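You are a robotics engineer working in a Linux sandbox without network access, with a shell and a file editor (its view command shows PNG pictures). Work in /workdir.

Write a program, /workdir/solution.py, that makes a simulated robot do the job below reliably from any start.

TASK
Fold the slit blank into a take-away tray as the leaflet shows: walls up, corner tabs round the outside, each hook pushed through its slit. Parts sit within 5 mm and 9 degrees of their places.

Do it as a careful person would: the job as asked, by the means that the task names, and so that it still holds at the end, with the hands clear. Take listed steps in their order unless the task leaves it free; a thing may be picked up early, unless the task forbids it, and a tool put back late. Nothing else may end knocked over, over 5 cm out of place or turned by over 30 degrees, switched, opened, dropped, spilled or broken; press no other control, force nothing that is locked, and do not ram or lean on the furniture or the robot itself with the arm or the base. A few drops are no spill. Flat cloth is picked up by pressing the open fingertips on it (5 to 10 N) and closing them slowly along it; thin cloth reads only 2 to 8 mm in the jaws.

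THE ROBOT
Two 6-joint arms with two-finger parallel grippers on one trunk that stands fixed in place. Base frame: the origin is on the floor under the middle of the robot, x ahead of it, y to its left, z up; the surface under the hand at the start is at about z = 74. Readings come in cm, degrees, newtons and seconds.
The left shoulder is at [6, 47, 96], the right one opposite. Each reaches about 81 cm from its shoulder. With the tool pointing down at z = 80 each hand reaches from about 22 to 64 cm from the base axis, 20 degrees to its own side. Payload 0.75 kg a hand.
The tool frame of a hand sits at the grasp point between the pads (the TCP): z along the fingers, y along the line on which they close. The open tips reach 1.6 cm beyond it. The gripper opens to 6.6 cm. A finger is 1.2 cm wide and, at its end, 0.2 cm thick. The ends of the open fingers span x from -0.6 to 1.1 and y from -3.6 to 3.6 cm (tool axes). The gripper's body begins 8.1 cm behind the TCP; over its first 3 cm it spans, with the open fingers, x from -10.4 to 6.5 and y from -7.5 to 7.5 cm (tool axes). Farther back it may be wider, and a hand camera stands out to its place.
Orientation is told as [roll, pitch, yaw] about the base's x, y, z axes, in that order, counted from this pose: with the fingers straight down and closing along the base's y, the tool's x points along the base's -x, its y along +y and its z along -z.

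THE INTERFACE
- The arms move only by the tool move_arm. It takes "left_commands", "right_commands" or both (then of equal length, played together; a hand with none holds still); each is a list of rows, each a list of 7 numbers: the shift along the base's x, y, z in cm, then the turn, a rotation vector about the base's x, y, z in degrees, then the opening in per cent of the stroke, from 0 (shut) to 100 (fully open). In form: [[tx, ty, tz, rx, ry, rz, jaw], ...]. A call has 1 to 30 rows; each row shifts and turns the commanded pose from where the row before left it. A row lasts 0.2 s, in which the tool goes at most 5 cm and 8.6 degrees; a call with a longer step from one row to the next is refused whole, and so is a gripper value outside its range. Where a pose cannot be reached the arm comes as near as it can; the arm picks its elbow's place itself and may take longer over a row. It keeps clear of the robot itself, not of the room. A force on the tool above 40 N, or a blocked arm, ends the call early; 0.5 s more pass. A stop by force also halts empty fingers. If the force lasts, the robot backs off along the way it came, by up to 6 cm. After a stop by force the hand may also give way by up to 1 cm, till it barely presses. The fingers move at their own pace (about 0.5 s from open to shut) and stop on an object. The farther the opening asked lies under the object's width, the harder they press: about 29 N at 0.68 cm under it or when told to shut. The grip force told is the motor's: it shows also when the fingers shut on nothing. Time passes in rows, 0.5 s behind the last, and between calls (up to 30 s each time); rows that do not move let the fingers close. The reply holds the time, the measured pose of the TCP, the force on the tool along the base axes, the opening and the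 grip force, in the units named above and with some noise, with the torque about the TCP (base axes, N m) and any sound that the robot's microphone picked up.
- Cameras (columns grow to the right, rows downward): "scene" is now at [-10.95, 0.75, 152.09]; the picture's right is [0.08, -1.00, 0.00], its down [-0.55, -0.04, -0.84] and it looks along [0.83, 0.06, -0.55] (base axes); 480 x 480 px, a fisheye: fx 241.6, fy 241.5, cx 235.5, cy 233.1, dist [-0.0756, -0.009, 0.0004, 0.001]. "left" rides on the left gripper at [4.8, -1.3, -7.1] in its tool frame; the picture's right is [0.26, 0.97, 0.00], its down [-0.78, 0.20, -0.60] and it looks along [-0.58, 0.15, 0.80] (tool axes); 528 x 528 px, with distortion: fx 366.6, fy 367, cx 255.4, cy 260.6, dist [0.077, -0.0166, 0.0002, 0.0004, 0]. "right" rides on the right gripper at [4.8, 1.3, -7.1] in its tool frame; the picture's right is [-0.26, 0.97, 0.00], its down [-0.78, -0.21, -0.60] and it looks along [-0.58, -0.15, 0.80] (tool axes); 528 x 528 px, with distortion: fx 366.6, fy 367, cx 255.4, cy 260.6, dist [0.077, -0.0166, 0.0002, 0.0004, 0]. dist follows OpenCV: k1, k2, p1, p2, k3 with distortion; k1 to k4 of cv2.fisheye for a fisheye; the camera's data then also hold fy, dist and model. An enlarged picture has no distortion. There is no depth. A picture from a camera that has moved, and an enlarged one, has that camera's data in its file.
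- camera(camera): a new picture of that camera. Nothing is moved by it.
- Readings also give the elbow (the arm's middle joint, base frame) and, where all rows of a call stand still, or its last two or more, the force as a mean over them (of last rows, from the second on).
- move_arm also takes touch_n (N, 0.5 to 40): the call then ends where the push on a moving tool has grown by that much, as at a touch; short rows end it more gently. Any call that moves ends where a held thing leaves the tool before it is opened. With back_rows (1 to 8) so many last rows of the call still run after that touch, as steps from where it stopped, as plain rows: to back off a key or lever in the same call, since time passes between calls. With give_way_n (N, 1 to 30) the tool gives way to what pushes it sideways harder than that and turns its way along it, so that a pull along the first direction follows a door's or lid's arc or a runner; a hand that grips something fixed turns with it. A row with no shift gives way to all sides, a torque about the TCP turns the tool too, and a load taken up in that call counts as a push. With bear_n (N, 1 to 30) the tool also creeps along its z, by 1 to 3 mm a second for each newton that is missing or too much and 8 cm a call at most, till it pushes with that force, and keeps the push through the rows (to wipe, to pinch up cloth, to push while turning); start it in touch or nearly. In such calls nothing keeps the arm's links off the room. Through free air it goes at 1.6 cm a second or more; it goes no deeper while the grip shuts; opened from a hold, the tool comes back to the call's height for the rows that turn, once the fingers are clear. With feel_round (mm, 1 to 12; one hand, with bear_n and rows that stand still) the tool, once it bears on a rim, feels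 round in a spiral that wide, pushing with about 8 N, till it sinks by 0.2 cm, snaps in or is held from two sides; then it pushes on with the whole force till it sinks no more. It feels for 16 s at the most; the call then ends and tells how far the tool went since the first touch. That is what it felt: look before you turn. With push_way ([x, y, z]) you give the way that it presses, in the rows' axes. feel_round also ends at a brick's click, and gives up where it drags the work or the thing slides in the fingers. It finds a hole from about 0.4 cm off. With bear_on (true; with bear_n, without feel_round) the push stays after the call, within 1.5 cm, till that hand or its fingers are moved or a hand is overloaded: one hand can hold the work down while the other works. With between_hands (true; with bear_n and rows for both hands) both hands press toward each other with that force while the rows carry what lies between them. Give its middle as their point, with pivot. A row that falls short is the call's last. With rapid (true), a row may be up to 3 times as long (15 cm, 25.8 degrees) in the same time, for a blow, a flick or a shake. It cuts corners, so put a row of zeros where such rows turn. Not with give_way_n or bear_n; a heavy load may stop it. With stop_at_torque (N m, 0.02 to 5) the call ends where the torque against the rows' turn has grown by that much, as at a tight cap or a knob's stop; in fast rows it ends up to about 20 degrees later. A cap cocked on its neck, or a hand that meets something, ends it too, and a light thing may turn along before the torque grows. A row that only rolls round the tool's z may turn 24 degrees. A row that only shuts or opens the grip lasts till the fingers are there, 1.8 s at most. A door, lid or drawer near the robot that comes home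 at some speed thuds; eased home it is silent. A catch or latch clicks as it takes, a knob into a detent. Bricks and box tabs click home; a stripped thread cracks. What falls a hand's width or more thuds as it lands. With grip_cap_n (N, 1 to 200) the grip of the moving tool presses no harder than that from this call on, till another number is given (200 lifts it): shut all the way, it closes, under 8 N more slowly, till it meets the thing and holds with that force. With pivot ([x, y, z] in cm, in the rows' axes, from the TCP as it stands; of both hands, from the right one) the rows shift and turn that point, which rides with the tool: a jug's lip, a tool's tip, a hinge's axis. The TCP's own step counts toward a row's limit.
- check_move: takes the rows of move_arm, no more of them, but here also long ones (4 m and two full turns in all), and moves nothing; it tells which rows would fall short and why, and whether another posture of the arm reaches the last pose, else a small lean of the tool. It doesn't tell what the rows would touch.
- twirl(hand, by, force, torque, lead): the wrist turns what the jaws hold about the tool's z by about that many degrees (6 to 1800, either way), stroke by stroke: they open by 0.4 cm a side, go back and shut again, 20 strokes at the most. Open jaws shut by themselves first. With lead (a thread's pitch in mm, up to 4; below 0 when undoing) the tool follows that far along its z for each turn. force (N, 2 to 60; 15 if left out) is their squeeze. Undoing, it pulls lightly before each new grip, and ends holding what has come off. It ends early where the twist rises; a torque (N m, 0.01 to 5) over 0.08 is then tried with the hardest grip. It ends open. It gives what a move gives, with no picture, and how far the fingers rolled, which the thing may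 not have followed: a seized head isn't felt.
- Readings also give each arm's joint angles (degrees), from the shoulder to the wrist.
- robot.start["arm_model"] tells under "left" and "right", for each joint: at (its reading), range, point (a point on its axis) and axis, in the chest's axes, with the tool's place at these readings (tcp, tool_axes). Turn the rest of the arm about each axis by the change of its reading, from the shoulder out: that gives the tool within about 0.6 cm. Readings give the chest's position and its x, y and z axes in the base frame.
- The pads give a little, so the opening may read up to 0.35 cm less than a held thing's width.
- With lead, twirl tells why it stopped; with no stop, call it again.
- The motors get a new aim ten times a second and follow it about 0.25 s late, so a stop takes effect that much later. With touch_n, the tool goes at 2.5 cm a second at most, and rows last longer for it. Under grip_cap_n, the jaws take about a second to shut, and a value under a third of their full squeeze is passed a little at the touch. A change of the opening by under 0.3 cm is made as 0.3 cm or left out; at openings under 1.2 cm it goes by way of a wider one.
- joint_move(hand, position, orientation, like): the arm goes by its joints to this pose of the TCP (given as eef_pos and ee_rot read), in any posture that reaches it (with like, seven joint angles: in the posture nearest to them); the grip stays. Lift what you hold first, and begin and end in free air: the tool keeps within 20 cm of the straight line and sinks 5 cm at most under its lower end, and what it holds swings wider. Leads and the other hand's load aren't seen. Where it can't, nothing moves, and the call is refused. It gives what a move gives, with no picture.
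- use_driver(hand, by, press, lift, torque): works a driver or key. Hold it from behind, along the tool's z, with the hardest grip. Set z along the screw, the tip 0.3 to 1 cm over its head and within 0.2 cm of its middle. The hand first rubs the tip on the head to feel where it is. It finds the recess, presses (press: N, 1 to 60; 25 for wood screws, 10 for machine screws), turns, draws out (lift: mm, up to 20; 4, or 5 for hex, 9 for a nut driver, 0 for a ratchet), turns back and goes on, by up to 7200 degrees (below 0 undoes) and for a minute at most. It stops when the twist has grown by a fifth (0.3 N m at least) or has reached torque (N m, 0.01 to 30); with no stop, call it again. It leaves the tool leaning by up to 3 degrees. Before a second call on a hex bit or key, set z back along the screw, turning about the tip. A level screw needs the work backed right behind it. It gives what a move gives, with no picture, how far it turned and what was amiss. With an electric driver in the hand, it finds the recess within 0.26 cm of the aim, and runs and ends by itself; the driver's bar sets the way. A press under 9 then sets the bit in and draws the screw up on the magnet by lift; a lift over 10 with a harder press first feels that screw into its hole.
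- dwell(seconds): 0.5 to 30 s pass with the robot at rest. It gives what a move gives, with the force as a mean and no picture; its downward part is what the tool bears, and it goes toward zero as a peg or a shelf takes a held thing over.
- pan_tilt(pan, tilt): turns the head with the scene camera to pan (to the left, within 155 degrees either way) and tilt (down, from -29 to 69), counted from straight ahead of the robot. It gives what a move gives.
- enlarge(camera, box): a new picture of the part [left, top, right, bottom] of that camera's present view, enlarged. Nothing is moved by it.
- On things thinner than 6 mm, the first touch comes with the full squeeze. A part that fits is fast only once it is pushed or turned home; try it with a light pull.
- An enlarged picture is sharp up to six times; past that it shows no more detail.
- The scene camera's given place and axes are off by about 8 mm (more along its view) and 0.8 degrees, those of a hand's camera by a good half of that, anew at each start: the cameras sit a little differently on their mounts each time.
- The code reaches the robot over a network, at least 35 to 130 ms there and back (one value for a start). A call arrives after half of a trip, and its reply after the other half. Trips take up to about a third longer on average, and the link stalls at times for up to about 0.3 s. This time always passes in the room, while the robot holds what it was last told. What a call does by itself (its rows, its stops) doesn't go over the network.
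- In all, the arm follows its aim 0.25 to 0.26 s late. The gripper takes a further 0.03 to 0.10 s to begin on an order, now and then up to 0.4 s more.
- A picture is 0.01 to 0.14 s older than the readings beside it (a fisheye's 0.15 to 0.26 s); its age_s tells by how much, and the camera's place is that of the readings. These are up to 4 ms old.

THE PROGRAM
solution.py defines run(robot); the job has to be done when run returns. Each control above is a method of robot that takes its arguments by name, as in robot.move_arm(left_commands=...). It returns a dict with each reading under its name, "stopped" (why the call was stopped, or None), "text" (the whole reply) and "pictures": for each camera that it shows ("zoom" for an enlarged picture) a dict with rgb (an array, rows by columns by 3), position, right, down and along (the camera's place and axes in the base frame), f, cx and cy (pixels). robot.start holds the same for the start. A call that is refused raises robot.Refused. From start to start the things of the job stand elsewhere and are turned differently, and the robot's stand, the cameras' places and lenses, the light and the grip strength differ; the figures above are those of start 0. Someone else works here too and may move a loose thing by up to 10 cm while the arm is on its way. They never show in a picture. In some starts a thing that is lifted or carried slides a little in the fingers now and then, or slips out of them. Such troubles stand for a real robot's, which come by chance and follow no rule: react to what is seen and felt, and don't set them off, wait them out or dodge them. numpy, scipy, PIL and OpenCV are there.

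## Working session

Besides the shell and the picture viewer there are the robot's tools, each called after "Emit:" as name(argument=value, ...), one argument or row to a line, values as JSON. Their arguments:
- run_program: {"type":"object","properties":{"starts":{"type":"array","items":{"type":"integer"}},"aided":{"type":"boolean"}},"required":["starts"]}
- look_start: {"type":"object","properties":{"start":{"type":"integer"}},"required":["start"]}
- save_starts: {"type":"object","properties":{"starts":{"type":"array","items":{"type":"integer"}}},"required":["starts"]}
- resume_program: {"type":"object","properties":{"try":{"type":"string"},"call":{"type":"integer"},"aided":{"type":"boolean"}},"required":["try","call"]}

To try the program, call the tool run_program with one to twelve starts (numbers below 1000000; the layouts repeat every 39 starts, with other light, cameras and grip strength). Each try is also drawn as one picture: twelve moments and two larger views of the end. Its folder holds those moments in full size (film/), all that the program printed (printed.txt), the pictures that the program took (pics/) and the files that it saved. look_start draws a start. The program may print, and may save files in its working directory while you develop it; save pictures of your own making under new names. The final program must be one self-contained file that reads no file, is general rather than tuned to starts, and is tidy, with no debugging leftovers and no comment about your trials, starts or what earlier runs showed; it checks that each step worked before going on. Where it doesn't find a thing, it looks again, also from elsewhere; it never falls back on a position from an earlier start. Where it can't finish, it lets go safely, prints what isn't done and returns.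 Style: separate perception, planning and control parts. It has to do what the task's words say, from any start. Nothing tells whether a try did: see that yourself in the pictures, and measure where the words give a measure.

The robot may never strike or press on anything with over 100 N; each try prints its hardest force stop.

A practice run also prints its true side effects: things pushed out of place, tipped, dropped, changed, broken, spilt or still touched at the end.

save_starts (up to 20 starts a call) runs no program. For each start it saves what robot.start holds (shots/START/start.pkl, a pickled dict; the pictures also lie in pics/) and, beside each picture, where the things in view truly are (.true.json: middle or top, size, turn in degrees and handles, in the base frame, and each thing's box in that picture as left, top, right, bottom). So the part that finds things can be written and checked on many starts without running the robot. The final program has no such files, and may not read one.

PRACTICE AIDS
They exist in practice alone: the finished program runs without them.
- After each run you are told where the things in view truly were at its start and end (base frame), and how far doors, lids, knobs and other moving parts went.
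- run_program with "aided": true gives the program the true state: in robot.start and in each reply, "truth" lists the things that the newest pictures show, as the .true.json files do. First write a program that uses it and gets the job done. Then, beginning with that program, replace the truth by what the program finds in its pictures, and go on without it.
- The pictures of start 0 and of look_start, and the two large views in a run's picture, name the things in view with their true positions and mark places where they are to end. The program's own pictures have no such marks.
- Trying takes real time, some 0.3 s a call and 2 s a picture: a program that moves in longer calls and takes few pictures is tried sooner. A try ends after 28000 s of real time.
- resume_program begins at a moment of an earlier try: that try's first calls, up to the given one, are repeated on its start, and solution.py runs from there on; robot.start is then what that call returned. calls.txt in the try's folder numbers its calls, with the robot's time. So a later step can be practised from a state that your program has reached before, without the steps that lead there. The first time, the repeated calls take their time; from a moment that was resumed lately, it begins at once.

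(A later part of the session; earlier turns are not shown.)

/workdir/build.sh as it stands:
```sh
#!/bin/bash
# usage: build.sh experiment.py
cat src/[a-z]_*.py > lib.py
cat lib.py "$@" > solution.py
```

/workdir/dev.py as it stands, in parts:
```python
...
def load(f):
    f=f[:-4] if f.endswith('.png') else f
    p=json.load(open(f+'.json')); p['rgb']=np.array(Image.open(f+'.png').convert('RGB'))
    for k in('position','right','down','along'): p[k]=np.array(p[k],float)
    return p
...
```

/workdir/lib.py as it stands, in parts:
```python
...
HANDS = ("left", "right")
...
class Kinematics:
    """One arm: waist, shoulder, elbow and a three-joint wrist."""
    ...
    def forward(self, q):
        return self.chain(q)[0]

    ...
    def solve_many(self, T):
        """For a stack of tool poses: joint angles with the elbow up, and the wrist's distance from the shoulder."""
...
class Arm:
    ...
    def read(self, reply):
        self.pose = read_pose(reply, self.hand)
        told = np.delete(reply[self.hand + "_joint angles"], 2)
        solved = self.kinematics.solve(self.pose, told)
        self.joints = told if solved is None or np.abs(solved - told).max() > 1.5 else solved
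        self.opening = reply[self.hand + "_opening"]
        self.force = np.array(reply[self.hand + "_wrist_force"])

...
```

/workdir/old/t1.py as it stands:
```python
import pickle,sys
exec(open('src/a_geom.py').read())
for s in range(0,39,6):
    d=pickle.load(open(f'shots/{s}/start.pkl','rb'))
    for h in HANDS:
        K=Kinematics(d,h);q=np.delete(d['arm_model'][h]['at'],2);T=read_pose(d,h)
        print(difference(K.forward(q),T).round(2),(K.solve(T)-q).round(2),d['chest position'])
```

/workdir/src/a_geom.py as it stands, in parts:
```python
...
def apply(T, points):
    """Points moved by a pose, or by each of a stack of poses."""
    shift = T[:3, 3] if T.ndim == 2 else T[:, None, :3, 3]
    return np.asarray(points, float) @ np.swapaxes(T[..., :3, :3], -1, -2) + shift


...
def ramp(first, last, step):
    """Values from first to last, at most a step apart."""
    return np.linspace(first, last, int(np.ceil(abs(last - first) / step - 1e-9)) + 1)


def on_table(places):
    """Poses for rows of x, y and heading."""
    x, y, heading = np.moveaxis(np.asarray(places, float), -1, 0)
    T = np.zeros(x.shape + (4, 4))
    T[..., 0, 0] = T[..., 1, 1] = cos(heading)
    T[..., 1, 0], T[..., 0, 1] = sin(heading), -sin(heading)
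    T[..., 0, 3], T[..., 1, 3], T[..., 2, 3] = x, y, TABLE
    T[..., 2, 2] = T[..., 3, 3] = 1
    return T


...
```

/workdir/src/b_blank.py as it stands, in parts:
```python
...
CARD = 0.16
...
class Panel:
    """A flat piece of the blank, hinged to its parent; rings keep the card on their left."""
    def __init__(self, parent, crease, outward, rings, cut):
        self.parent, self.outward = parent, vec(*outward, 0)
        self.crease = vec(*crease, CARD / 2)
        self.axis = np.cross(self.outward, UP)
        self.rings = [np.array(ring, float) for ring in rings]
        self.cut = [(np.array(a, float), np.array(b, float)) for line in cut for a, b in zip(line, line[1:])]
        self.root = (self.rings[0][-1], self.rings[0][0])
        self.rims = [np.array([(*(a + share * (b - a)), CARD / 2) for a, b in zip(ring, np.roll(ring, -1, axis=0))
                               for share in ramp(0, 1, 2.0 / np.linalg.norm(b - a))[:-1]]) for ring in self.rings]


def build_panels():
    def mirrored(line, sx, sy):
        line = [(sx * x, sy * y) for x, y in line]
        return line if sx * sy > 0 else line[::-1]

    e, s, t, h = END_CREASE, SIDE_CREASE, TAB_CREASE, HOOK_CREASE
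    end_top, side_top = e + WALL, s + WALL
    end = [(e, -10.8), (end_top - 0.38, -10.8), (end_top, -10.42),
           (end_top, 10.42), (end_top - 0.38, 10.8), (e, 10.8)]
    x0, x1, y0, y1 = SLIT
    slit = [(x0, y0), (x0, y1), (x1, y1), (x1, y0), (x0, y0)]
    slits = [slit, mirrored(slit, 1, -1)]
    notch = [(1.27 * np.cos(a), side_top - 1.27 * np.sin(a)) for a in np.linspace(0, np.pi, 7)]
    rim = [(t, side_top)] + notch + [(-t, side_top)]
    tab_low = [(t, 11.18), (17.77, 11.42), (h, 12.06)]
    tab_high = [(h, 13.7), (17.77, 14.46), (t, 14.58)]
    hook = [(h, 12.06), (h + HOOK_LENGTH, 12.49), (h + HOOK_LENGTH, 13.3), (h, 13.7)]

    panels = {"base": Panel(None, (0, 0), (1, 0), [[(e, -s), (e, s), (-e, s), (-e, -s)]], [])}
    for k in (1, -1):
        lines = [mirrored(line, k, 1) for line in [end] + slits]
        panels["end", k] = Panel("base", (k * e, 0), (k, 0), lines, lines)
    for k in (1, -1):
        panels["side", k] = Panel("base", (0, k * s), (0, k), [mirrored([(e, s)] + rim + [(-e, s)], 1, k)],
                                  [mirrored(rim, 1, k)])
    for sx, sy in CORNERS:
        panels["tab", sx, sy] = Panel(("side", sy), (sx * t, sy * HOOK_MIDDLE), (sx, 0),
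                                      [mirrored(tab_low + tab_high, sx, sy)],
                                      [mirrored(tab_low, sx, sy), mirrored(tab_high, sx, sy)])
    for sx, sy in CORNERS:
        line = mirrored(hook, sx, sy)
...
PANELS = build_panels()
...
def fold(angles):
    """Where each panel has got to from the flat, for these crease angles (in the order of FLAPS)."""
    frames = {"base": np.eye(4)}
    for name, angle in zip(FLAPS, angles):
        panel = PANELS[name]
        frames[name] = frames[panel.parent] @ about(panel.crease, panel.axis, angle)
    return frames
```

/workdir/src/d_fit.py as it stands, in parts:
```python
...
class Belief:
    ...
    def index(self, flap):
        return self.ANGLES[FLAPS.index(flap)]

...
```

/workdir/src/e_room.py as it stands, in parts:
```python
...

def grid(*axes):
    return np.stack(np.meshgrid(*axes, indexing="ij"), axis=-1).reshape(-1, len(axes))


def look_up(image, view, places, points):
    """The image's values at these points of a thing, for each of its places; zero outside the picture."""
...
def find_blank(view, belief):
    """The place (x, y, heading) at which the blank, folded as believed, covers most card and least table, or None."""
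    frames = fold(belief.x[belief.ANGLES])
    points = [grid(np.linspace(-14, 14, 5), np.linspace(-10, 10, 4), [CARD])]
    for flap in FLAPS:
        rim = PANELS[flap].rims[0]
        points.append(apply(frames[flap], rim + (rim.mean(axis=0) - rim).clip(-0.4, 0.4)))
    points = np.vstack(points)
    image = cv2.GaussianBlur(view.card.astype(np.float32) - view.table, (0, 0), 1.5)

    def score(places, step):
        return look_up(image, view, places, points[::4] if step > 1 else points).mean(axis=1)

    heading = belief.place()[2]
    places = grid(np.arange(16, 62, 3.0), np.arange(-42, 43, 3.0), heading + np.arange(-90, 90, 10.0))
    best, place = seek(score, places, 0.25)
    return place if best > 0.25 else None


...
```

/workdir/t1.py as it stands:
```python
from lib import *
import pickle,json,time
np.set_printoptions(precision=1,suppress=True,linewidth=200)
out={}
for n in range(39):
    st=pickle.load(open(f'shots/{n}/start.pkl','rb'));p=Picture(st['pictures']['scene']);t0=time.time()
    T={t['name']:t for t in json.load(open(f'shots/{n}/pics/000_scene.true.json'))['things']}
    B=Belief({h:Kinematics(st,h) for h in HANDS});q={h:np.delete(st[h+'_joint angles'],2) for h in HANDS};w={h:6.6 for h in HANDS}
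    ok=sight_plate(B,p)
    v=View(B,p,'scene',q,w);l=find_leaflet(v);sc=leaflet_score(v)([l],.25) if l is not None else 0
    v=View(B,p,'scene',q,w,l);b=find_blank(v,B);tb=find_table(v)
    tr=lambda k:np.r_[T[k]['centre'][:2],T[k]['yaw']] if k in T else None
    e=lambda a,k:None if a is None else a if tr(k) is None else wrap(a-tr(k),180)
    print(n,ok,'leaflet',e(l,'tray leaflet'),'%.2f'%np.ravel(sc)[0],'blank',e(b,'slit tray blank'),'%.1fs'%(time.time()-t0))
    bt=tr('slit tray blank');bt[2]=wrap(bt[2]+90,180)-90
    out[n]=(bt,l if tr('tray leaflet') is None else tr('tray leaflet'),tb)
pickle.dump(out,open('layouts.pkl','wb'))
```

```bash
cd /workdir && cat old/e20.py; ls old; cat p.sh v.sh dev.py mont.py
```

```text
def drag(L,hands,shift,yaw,F):
    B=L.belief;c=B.x[:3].copy();T0={h:L.tool(h) for h in hands};n=12;aims={}
    for h in hands:
        A=L.arms[h];A.goal=A.joints.copy();tip=apply(T0[h],TIP);q=None;path=[]
        for k in range(1,n+1):
            D=pose(None,np.r_[shift,0]*k/n)@about(c,UP,yaw*k/n);q=L.joints_for(h,D@T0[h],q);path.append(q)
        way=unit(apply(D,tip)-tip)
        aims[h]=A.aims_for(path[:2],A.load_for(way*.4*F-F*UP,TIP),False)+A.aims_for(path[2:],A.load_for(way*.4*F-F*UP,TIP),False)
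        print('   want',h,apply(D,tip)-tip)
    L.send(aims,{h:[0]*n for h in hands})
    for h in hands: print('   got',h,apply(L.tool(h),TIP)-apply(T0[h],TIP),L.arms[h].force)
def run(robot):
    L=Lab(robot);L.setup()
    for h,u in (('left',-11),('right',11)):
        travel(L,h,L.at((u,0,8),-UP,(0,-np.sign(u),0)));L.rest();L.look(h)
    hold(L,'right',(11,0),-UP,(0,-1,0),F=6)
    drag(L,['right'],(0,-4),0,6);truth_place(L,'left','one')
    drag(L,['right'],(4,0),0,6);truth_place(L,'left','one')
    drag(L,['right'],(-4,0),0,6);truth_place(L,'left','one')
    hold(L,'left',(-11,0),-UP,(0,1,0),F=6)
    drag(L,HANDS,(0,0),-20,6);truth_place(L,'left','two')
    drag(L,HANDS,(2,3),10,6);truth_place(L,'left','two')
    for h in HANDS: unhold(L,h)
    truth_place(L,'left','free')
    for h,y in (('left',34),('right',-34)): travel(L,h,pose(TOOL_DOWN,(32,y,95)))
    L.take(L.robot.pan_tilt(pan=0,tilt=52));L.rest()
    r=L.robot.camera(camera='scene');L.save(r['pictures']['scene']['rgb'],'')
    L.spy(L.belief.x[:3],half=68)
e1.py
e10.py
e11.py
e12.py
e13.py
e14.py
e15.py
e16.py
e17.py
e18.py
e19.py
e2.py
e20.py
e21.py
e3.py
e4.py
e5.py
e6.py
e7.py
e8.py
e9.py
exp_common.py
exp_data.py
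f1.py
f2.py
fit18.pkl
geo.py
lib0.py
lib_old.py
shape.py
src0
t1.py
t10.py
t2.py
t3.py
t4.py
t5.py
t6.py
t7.py
t8.py
t9.py
#!/bin/bash
d=$(ls -d runs/${1:-}* | tail -1); echo $d; sed -e 's/corr.*tip/tip/' $d/printed.txt | cut -c1-${2:-150}
#!/bin/bash
# usage: v.sh rundir cols size [first last]
d=$(ls -d runs/$1* | tail -1); f=$(ls $d/v*.png | sed -n "${4:-1},${5:-999}p"); python3 mont.py m0.png $2 $3 $f
import json,numpy as np,cv2,glob,os,pickle
from PIL import Image
from scipy.spatial.transform import Rotation as Rot
from scipy.ndimage import map_coordinates
from scipy.optimize import least_squares
def load(f):
    f=f[:-4] if f.endswith('.png') else f
    p=json.load(open(f+'.json')); p['rgb']=np.array(Image.open(f+'.png').convert('RGB'))
    for k in('position','right','down','along'): p[k]=np.array(p[k],float)
    return p
def plot(series,w=320,h=240,title='',line=False):
    """series: list of (x,y)"""
    im=np.full((h,w,3),255,np.uint8)
    X=np.concatenate([np.asarray(s[0],float) for s in series]);Y=np.concatenate([np.asarray(s[1],float) for s in series])
    x0,x1,y0,y1=X.min(),X.max()+1e-9,Y.min(),Y.max()+1e-9
    f=lambda x,y:(int(35+(x-x0)/(x1-x0)*(w-42)),int(h-18-(y-y0)/(y1-y0)*(h-36)))
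    if y0<0<y1: cv2.line(im,f(x0,0),f(x1,0),(190,190,190))
    if x0<0<x1: cv2.line(im,f(0,y0),f(0,y1),(190,190,190))
    for (x,y),c in zip(series,[(0,0,220),(220,0,0),(0,150,0),(200,140,0),(150,0,150),(0,150,150)]*3):
        P=[f(a,b) for a,b in zip(x,y)]
        for p in P: cv2.circle(im,p,2,c,-1)
        if line: cv2.polylines(im,[np.array(P)],False,c)
    T=lambda t,p:cv2.putText(im,t,p,0,.36,(0,0,0))
    T(f'{y1:.2f}',(0,24));T(f'{y0:.2f}',(0,h-18));T(f'{x0:.1f}',(30,h-4));T(f'{x1:.1f}',(w-40,h-4));T(title,(60,12))
    return im
def overlay(fit):
    im=fit.picture.rgb.copy()
    if not hasattr(fit,'uv'): return im
    for u,h,c,l in zip(fit.uv,fit.hit,fit.on_card,fit.lit):
        col=((0,255,255) if c else (0,255,0)) if h else ((255,0,0) if l else (120,120,120))
        cv2.circle(im,(int(u[0]*16),int(u[1]*16)),16,col,-1,cv2.LINE_AA,4)
    return im
def true_place(truth):
    T={t['name'][16:]:t for t in truth if t['name'].startswith('slit')}
    b=T[''];c=np.array(b['centre']);yaw=b['yaw']
    if yaw>0: yaw-=180
    return c,yaw
import sys
from PIL import Image, ImageDraw
def mont(files,out,cols=3,size=None,labels=None):
    ims=[Image.open(f).convert('RGB') if isinstance(f,str) else Image.fromarray(f) for f in files]
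    if size: ims=[m.resize((size,int(size*m.height/m.width)),Image.LANCZOS) for m in ims]
    w=max(m.width for m in ims);h=max(m.height for m in ims)
    rows=(len(ims)+cols-1)//cols
    W=Image.new('RGB',(w*cols,h*rows))
    for i,m in enumerate(ims):
        d=ImageDraw.Draw(m)
        t=labels[i] if labels else (files[i].split('/')[-1] if isinstance(files[i],str) else '')
        d.rectangle([0,0,6*len(t)+4,12],fill=(0,0,0)); d.text((2,0),t,fill=(255,255,0))
        W.paste(m,(w*(i%cols),h*(i//cols)))
    W.save(out)
if __name__=='__main__':
    mont(sys.argv[4:],sys.argv[1],int(sys.argv[2]),int(sys.argv[3]) or None)
```

```bash
cd /workdir && grep -n "^def \|^class " exp_common.py | sed -n 1,45p; sed -n '/^class Hinge/,/^def /p' exp_common.py | head -40; sed -n '/^def hold/,/^class \|^def [^hu]/p' exp_common.py | tail -30
```

```text
6:def overlay(fit):
13:def true_things(truth):
15:def flap_of(name,t,B):
24:class Counted:
34:class Lab(Rig):
97:def press(L,h,force=17,step=.3,show=True):
102:class Scoop:
146:def hold(L,h,p,z,y,F=14):
153:def touch(L,h,Tf,pt,z=.5,F=7.5,step=.12):
160:def waist(L,h,pt,force,rows=3):
164:def hook_flip(L,h,c,a=25,P=5,rows=4):
180:def hook_flat(L,h,c,a=23):
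188:class Hinge:
208:def wall_lift(L,h,flap,along,cam,a=30,top=30,P=5,far=True,k=.2):
231:def unhold(L,h):
233:def lift2(L,h,flap,along,cam,a=10,P=11,top=50,gap=.35,press=4,w=6.59,far=True):
254:def stroke(s,top,a=10,w=6.59,dwell=0,r=2.8):
265:def lift2(L,h,flap,along,cam,a=10,P=11,tops=(8,15,25,35,50),gap=.3,press=3,w=6.59,far=True,pics=True):
289:def lift3(L,h,flap,along,cam,a=25,P=11,top=36,gap=.3,press=3,w=6.59,far=True):
313:def raise_wall(L,h,flap,along,cam,**o):
319:def clamp(L,h,flap,along,cam,lean=0,zt=1.8):
327:def carry(L,h,shift,yaw=0):
331:class Knee:
345:def twist(L,h,c,top=100):
356:def channel(L,h,c,w=1.0,g=.35):
364:def edge_lift(L,h,flap,u,v0,v1,cam,cap=4,tops=(5,10,20,30),slack=.16,follow=1.0,press=2,far=True,pics=True):
384:def pinch(L,h,u,v0,v1,cam,cap,far=True,slack=.16,press=2):
392:def st(L,h,t):
394:def peek(L,h,tag):
396:def wring(L,h,flap,tops,rise=.35,pics=True,least=2.3):
405:def resync(L,h,tag='',doubt=(.3,.3,1.5)):
409:def pin(L,h,flap,along,cam,a=15,d=1.1,F=16):
413:def book(L,h,flap,tops,follow=0,pics=True,other=None,least=None,step=1.5,back=0):
425:def fork(L,h,flap,along,cam,a=0,deep=1.2,pics=True):
442:def travel(L,h,T,opening=None):
447:def land(L,h,T,point=TIP,press=2,high=.5,bias=.17,within=.05):
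458:def pinch(L,h,u,v0,v1,cam,cap,far=True,slack=.16,press=2):
465:def pin(L,h,flap,along,cam,a=15,d=1.1,F=16):
469:def book(L,h,flap,tops,follow=0,pics=True,other=None,least=None,step=1.5,back=0,dwell=3):
483:def truth_place(L,h,tag=''):
487:def regrip(L,h,flap,along,cam,zt=1.7):
491:def vclamp(L,h,flap,along,cam,zf=1.7,pics=False,look=True):
511:def overfold(L,h,flap,along,cam,top=160,a=12,r=2.9,dwell=2,w=6.59,pics=True):
527:def unclamp(L,h):
529:def shove(L,h,flap,along,cam,top=88,a=20,pre=.7,w=6.59,pics=True,dwell=1):
class Hinge:
    """work at a crease: frame from belief; tilt a (outward lean), cam side, finger point"""
    def __init__(s,L,h,flap,along=0,cam=1,show=True):
        s.L,s.h,s.flap,s.along,s.cam,s.show=L,h,flap,along,cam,show;s.arm=L.arms[h];s.p=PANELS[flap];s.parent=None
    def frame(s):
        p=s.p;F=s.L.belief.frames()[p.parent] if s.parent is None else s.L.belief.blank()@s.parent
        return F@pose(np.column_stack([p.outward,-p.axis,UP]),p.crease-p.axis*s.along-vec(0,0,CARD/2))
    def pt(s,w): return TIP+vec(0,s.cam*w/2,0)
    def T(s,d,z,a,w,v=0):
        y=s.cam*vec(C(a),0,-S(a));zt=vec(-S(a),0,-C(a));R=np.column_stack([np.cross(y,zt),y,zt])
        return s.frame()@pose(R,vec(d,v,z)-R@s.pt(w))
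    def tip(s,w=None):
        p=apply(inverse(s.frame())@s.L.tool(s.h),s.pt(s.arm.opening if w is None else w));return p[[0,2,1]]
    def st(s,t):
        if s.show: print('   ',t,s.tip(),'w %.2f'%s.arm.opening,s.frame()[:3,:3].T@s.arm.force,s.L.reply[s.h+'_gripper_force'])
    def go(s,d,z,a,w,v=0,fd=0,fz=0,jaw=None,**o):
        return s.L.follow(s.h,[s.T(d,z,a,w,v)],opening=w if jaw is None else jaw,force=s.frame()[:3,:3]@vec(fd,0,fz),point=s.pt(w),**o)
    def arc(s,r,t0,t1,a,w,**o):
        n=int(abs(t1-t0)/8)+1
        return s.L.follow(s.h,[s.T(r*C(t),.08+r*S(t),a,w) for t in np.linspace(t0,t1,n+1)[1:]],**o)
def wall_lift(L,h,flap,along,cam,a=30,top=30,P=5,far=True,k=.2):
def hold(L,h,p,z,y,F=14):
    L.follow(h,[L.at((p[0],p[1],2),z,y)],opening=0)
    L.follow(h,[L.at((p[0],p[1],.6),z,y)])
    L.lean(h,vec(0,0,-3),travel=L.tipb(h)[2]-.16);print('hold',L.tipb(h),L.arms[h].force)
    L.lean(h,vec(0,0,-F))
    print('hold',L.tipb(h),L.arms[h].force)

def touch(L,h,Tf,pt,z=.5,F=7.5,step=.12):
```

View /workdir/start0/pics/000_scene.png

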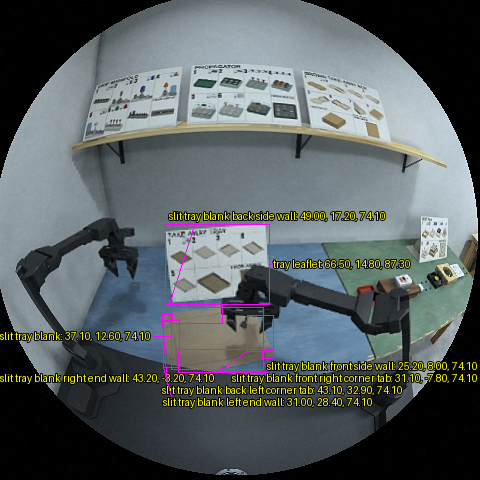

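View /workdir/layouts.png

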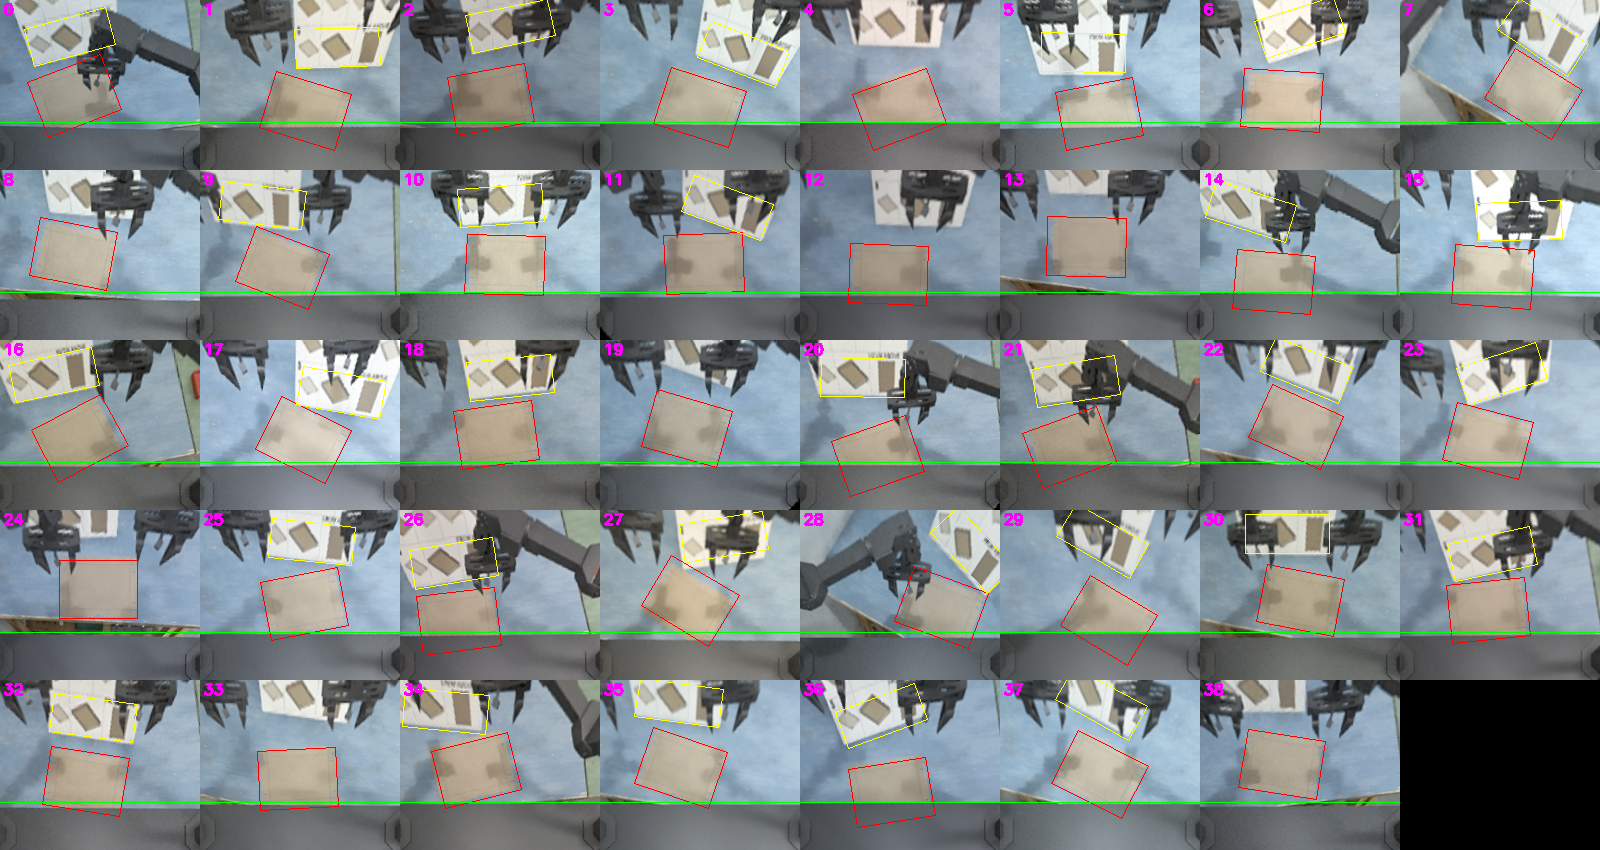

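```bash
cd /workdir && python3 - <<'E'
import re
s=open('src/b_blank.py').read()
s=s.replace("""    slit = [(x0, y0), (x0, y1), (x1, y1), (x1, y0), (x0, y0)]
    slits = [slit, mirrored(slit, 1, -1)]
""","""    slit = [(x0, y0), (x0, y1), (x1, y1), (x1, y0)]
""")
s=s.replace("""        lines = [mirrored(line, k, 1) for line in [end] + slits]
        panels["end", k] = Panel("base", (k * e, 0), (k, 0), lines, lines)
""","""        rings = [mirrored(end, k, 1), mirrored(slit, k, 1), mirrored(slit, k, -1)]
        panels["end", k] = Panel("base", (k * e, 0), (k, 0), rings, rings[:1] + [ring + ring[:1] for ring in rings[1:]])
""")
open('src/b_blank.py','w').write(s)
E
./build.sh; python3 - <<'E'
import sys;sys.path.insert(0,'/workdir')
from lib import *
import pickle
st=pickle.load(open('shots/0/start.pkl','rb'))
rng=np.random.default_rng(0)
for h in HANDS:
    K=Kinematics(st,h);print(K.limits.tolist(),K.sense,K.shoulder)
    q=rng.uniform([-90,-20,20,-100,10,-170],[90,60,130,100,110,170],(200,6))
    T=np.array([K.forward(a) for a in q]);j,r=K.solve_many(T);print(np.abs(j-q).max(axis=0))
E
python3 t1.py | head -12; python3 -c "
import json
for t in json.load(open('shots/1/pics/000_scene.true.json'))['things']:
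    if t['name'] in('slit tray blank','tray leaflet'): print(t)"
```

```text
[[-175.0, 175.0], [-104.0, 70.0], [2.0, 178.0], [-175.0, 175.0], [-105.0, 126.0], [-175.0, 175.0]] -1.0 [ 6. 47. 96.]
[2.13162821e-14 1.84741111e-13 2.55795385e-13 3.33955086e-13
 1.06581410e-13 3.76587650e-13]
[[-175.0, 175.0], [-104.0, 70.0], [2.0, 178.0], [-175.0, 175.0], [-105.0, 126.0], [-175.0, 175.0]] 1.0 [  6. -47.  96.]
[1.80000000e+02 4.48548421e+00 4.08562073e-13 1.98143003e+02
 1.25457136e+01 2.19627833e+01]
0 True leaflet [ -1.2 -55.  -39.6] 0.31 blank [11.3  1.5 79.2] 0.4s
1 True leaflet [ 1.4 -0.5 -0.8] 0.38 blank [ -4.1   3.6 -89.2] 0.4s
2 True leaflet [-3.6 19.3  1.2] 0.23 blank [-5.4 -0.7 89.6] 0.4s
3 True leaflet [1.1 0.5 0.8] 0.48 blank [ -3.9   4.5 -88.9] 0.4s
4 True leaflet [ 70.    1.8 -91.6] 0.24 blank [ -4.4  -2.8 -88.8] 0.4s
5 True leaflet [ 0.7  0.5 -0.9] 0.33 blank [ -5.   -2.2 -89.1] 0.5s
6 True leaflet [-0.7  0.2  0. ] 0.31 blank [-6.3  1.2 89. ] 0.4s
7 True leaflet [23.2 65.8 86.4] 0.18 blank [  9.8  -1.  -67.4] 0.4s
8 True leaflet [ 73.2   3.8 -97.9] 0.26 blank [-7.2  0.7 82.9] 0.5s
9 True leaflet [0.3 1.5 0.4] 0.29 blank [ -5.7   3.5 -88.4] 0.4s
10 True leaflet [-0.8 11.5  2.4] 0.20 blank [ -5.8  -0.4 -89.2] 0.4s
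11 True leaflet [ 1.4 -1.1  0.1] 0.27 blank [ 0.7 -0.4 -0.1] 0.4s
{'name': 'slit tray blank', 'centre': [29.6, -2.6, 74.1], 'size': [30.1, 21.8, 0.2], 'yaw': -107.0, 'tilt': 0, 'foot_top_z': [74.0, 74.2], 'box': [168, 203, 257, 256]}
{'name': 'tray leaflet', 'centre': [61.1, -18.7, 87.3], 'size': [42.0, 19.3, 26.5], 'yaw': -88.0, 'tilt': 0, 'foot_top_z': [74.0, 100.5], 'box': [175, 104, 293, 187]}
```

```bash
cd /workdir && python3 - <<'E'
s=open('src/e_room.py').read()
old=s[s.index("    frames = fold(belief.x[belief.ANGLES])\n    points = [grid"):s.index("    image = cv2.GaussianBlur(view.card")]
s=s.replace(old,"    points = np.vstack([apply(frame, PANELS[name].patches) for name, frame in fold(belief.x[belief.ANGLES]).items()])\n")
s=s.replace("points[::4] if step > 1 else points","points[::3] if step > 1 else points")
s=s.replace('''def grid(*axes):
    return np.stack(np.meshgrid(*axes, indexing="ij"), axis=-1).reshape(-1, len(axes))


''','')
open('src/e_room.py','w').write(s)
s=open('src/a_geom.py').read()
s=s.replace('''def on_table(places):''','''def grid(*axes):
    return np.stack(np.meshgrid(*axes, indexing="ij"), axis=-1).reshape(-1, len(axes))


def on_table(places):''')
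open('src/a_geom.py','w').write(s)
s=open('src/b_blank.py').read()
s=s.replace('''[:-1]]) for ring in self.rings]
''','''[:-1]]) for ring in self.rings]
        cells = [ramp(low, high, 1.9) for low, high in zip(self.rings[0].min(axis=0), self.rings[0].max(axis=0))]
        self.patches = grid(*[(cuts[1:] + cuts[:-1]) / 2 for cuts in cells], [CARD / 2])
''')
open('src/b_blank.py','w').write(s)
E
./build.sh; python3 t1.py
```

```text
0 True leaflet [ -1.2 -55.  -39.6] 0.31 blank [ 0.4 -0.3 -1. ] 0.5s
1 True leaflet [ 1.4 -0.5 -0.8] 0.38 blank [ 0.9 -0.2  0.8] 0.5s
2 True leaflet [-3.6 19.3  1.2] 0.23 blank [0.2 1.1 0.6] 0.4s
3 True leaflet [1.1 0.5 0.8] 0.48 blank [0.6 0.8 0.5] 0.4s
4 True leaflet [ 70.    1.8 -91.6] 0.24 blank [0.1 1.2 0. ] 0.4s
5 True leaflet [ 0.7  0.5 -0.9] 0.33 blank [ 0.2  0.5 -0.4] 0.4s
6 True leaflet [-0.7  0.2  0. ] 0.31 blank [-0.3  0.2 -1. ] 0.4s
7 True leaflet [23.2 65.8 86.4] 0.18 blank [0.6 0.5 0.8] 0.4s
8 True leaflet [ 73.2   3.8 -97.9] 0.26 blank [-0.7 -1.   0.7] 0.4s
9 True leaflet [0.3 1.5 0.4] 0.29 blank [ 0.1  1.8 -0.9] 0.4s
10 True leaflet [-0.8 11.5  2.4] 0.20 blank [ 0.5 -0.9  0.1] 0.4s
11 True leaflet [ 1.4 -1.1  0.1] 0.27 blank [ 0.5 -0.4 -0.1] 0.4s
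12 True leaflet [ 66.2  -9.5 -95. ] 0.26 blank [ 0.5 -0.7  0.8] 0.4s
13 True leaflet [ 79.    3.2 -91.6] 0.26 blank [-1.5 -2.   1. ] 0.4s
14 True leaflet [ 10. -55.  -9.] 0.32 blank [ 0.3  0.8 -1.9] 0.4s
15 True leaflet [ 25.8 -39.  -16.5] 0.30 blank [ 0.5  0.2 -1. ] 0.4s
16 True leaflet [0.3 2.8 0.9] 0.41 blank [-0.   2.8  0.1] 0.4s
17 True leaflet [0.7 0.2 0. ] 0.46 blank [0.2 0.3 0.4] 0.4s
18 True leaflet [ 0.8  0.2 -1.6] 0.39 blank [ 0.7  0.4 -1.1] 0.4s
19 True leaflet None 0.00 blank [0.4 0.2 0.4] 0.4s
20 True leaflet [  5.8 -64.1 -18.9] 0.35 blank [0.2 0.4 0.8] 0.5s
21 True leaflet [  5.3 -46.  -39.2] 0.32 blank [ 0.3 -1.3 -1.2] 0.4s
22 True leaflet [-2.  -8.6 -0.8] 0.24 blank [0.5 0.1 0.9] 0.4s
23 True leaflet [-1.3 -0.8 -6.9] 0.25 blank [ 0.3 -0.2 -0.6] 0.4s
24 True leaflet [ 79.2  13.2 -91.2] 0.23 blank [-2.  -0.   6.9] 0.4s
25 True leaflet [ 0.3  3.  -0.9] 0.30 blank [0.2 1.4 0.9] 0.4s
26 True leaflet [ 14.2 -55.6 -37.5] 0.33 blank [1.1 0.7 1.8] 0.4s
27 True leaflet [ 0.3  2.  -0.4] 0.28 blank [ 0.4  1.5 -0.2] 0.4s
28 True leaflet [ 0.  -0.5 -0.4] 0.42 blank [0.5 0.  0.6] 0.4s
29 True leaflet None 0.00 blank [ 0.3 -0.2 -0.2] 0.4s
30 True leaflet None 0.00 blank [0.5 0.8 0.4] 0.4s
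31 True leaflet [ 19.7 -56.3 -44.2] 0.31 blank [0.  1.4 1.5] 0.4s
32 True leaflet [ 1.2 -1.  -0.9] 0.29 blank [0.5 0.7 0.6] 0.4s
33 True leaflet [  75.    -3.8 -100. ] 0.37 blank [ 0.1 -0.2 -1.1] 0.4s
34 True leaflet [ 11.6 -67.7 -53.1] 0.35 blank [ 0.6  2.1 -0.2] 0.4s
35 True leaflet [ 0.2 -1.2 -1.8] 0.30 blank [ 0.  -0.5  0.2] 0.4s
36 True leaflet [ 0.6  2.1 -0.1] 0.30 blank [0.5 1.2 0.4] 0.4s
37 True leaflet None 0.00 blank [0.7 0.3 0.1] 0.4s
38 True leaflet [ 77.2  18.5 -91.6] 0.26 blank [-1.   0.8  0.2] 0.4s
```

```bash
cd /workdir && grep -h "CUT" runs/*/printed.txt | sed 's/[0-9.]\+/N/g' | sort | uniq -c | sort -rn | cut -c1-300 | head; grep -h "SOUND" runs/*/printed.txt | sed 's/[0-9.]\+/N/g' | sort | uniq -c | cut -c1-200; grep -l "left the tool" runs/*/printed.txt; d=$(ls -d runs/058*|tail -1); ls $d $d/pics | head -40; tail -5 $d/calls.txt | cut -c1-250; f=$(grep -l "left the tool" runs/*/printed.txt | tail -1); grep -B3 -A22 "left the tool" $f | cut -c1-220 | tail -40
```

```text
     12 CUT None ['right hand out of reach, approached as far as the arm can: row N (row N: joint N at its end (N is at the shoulder); short by N cm and N degrees)']
      4 CUT stopped in row N (left hand): the held thing left the tool; the commanded pose is now the measured one []
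      2 CUT None ["left hand out of reach, approached as far as the arm can: row N (row N: the arm would meet the robot's body; short by N cm and N degrees)"]
      1 CUT stopped in row N (right hand): the force on the tool passed its limit at N N (the readings are from after the stop); the commanded pose is now the measured one []
      1 CUT stopped in row N (left hand): the force on the tool passed its limit at N N (the readings are from after the stop); the commanded pose is now the measured one []
      1 CUT None ['left hand out of reach, approached as far as the arm can: row N (row N: the arm would meet the other arm; short by N cm and N degrees)']
      1 CUT None ["right hand out of reach, approached as far as the arm can: row N (row N: the arm would meet the robot's body; short by N cm and N degrees)"]
      4 SOUND N heard: click
runs/035_start2/printed.txt
runs/038_start2/printed.txt
runs/042_start2/printed.txt
runs/051_start2/printed.txt
runs/058_start2:
calls.txt
film
film.png
pics
poses.pkl
printed.txt
solution.py
v000.png
v001.png
v002.png

runs/058_start2/pics:
000_left.json
000_left.png
000_right.json
000_right.png
000_scene.json
000_scene.png
005_scene.json
005_scene.png
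006_zoom.json
006_zoom.png
010_zoom.json
010_zoom.png
014_zoom.json
014_zoom.png
7 12.1 s dwell
8 12.2 s enlarge
9 15.8 s move_arm
10 17.4 s dwell
11 17.4 s enlarge
    beside [4.1  0.2  0.09] w 4.77 [-1.36  3.12  3.4 ] 0.1
    closing [3.33 0.18 0.1 ] w 3.26 [-0.28  1.2   5.6 ] 4.3
closing S-=26 E+=90 T+-=24 E-=95 S+=1 ([41.3, -0.4, 74.1], -89.0, 0)
CUT stopped in row 3 (left hand): the held thing left the tool; the commanded pose is now the measured one []
    closing [2.67 1.26 0.15] w 1.64 [ 2.13 -4.73  0.  ] 3.8
closing S-=41 E+=90 T+-=24 E-=95 S+=1 ([41.4, -0.4, 74.2], -89.0, 0)
    closing [1.65 2.33 0.68] w 1.06 [ 3.62 -5.95  2.4 ] 7.3
closing S-=50 T+-=24 E+=90 E-=95 S+=1 ([42.0, -0.7, 74.4], -88.0, 2)
    closing [0.01 2.33 0.72] w 0.32 [ 5.67 -9.58  3.9 ] 25.7
closing S-=77 T+-=24 E+=90 E-=95 S+=1 ([42.1, -0.9, 74.1], -89.0, 0)
clamped S-=77 T+-=24 E+=90 E-=95 S+=1 ([42.1, -0.9, 74.1], -89.0, 0)
== checkpoint clamped 212
travel right [ 42.5   18.42 111.21   0.4   50.03 112.1 ] margin 52
far right 33 1.00 corr [0. 0. 0. 0. 0. 0.] tip [19.98 -8.57  6.18] S-=84 H+-=1 T+-=24 E+=90 E-=95 S+=1 ([42.0, -0.9, 74.1], -89.0, 0)
near right 50 1.00 corr [ 0.19  0.02 -0.06  0.02  0.15 -0.29] tip [19.24 -9.19  3.87] H+-=1 S-=85 T+-=24 E+=90 E-=95 S+=1 ([42.0, -0.9, 74.1], -89.0, 0)
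down right 34 1.00 corr [0. 0. 0. 0. 0. 0.] tip [18.83 -8.93  1.74] H+-=1 T+-=24 S-=85 E+=90 E-=95 S+=1 ([42.0, -0.9, 74.1], -89.0, 0)
    at [0.9  0.03 1.94] w 3.49 [ 0.59 -0.39 -6.7 ] 0.0
    pinched [0.93 0.05 1.96] w 0.13 [-0.38  0.62 -1.8 ] 26.2
pinched T+-=24 S-=87 E+=90 E-=95 S+=1 ([42.0, -0.9, 74.1], -89.0, 0)
    twisted [0.6  0.78 1.89] w 0.11 [ 2.01 -6.34  5.5 ] 25.7
twisted H+-=50 T+-=24 S-=88 E+=90 E-=95 S+=1 ([41.9, -0.9, 74.1], -89.0, 0)
    twisted [-0.21  0.99  1.93] w 0.13 [ 1.54 -3.8   3.1 ] 25.3
twisted H+-=97 T+-=27 S-=87 E+=90 E-=95 H++=1 T++=25 S+=1 ([41.8, -1.0, 74.1], -90.0, 0)
after twist right 34 1.00 corr [0. 0. 0. 0. 0. 0.] tip [19.54 -9.23  4.5 ] H+-=53 S-=88 T+-=25 E+=90 E-=95 S+=1 ([41.8, -1.0, 74.1], -90.0, 0)
== checkpoint twisted 240
ready right 29 0.97 corr [0. 0. 0. 0. 0. 0.] tip [20.13 -8.9   1.7 ] H+-=53 S-=87 T+-=25 E+=90 E-=95 S+=1 ([41.8, -1.0, 74.1], -90.0, 0)
```

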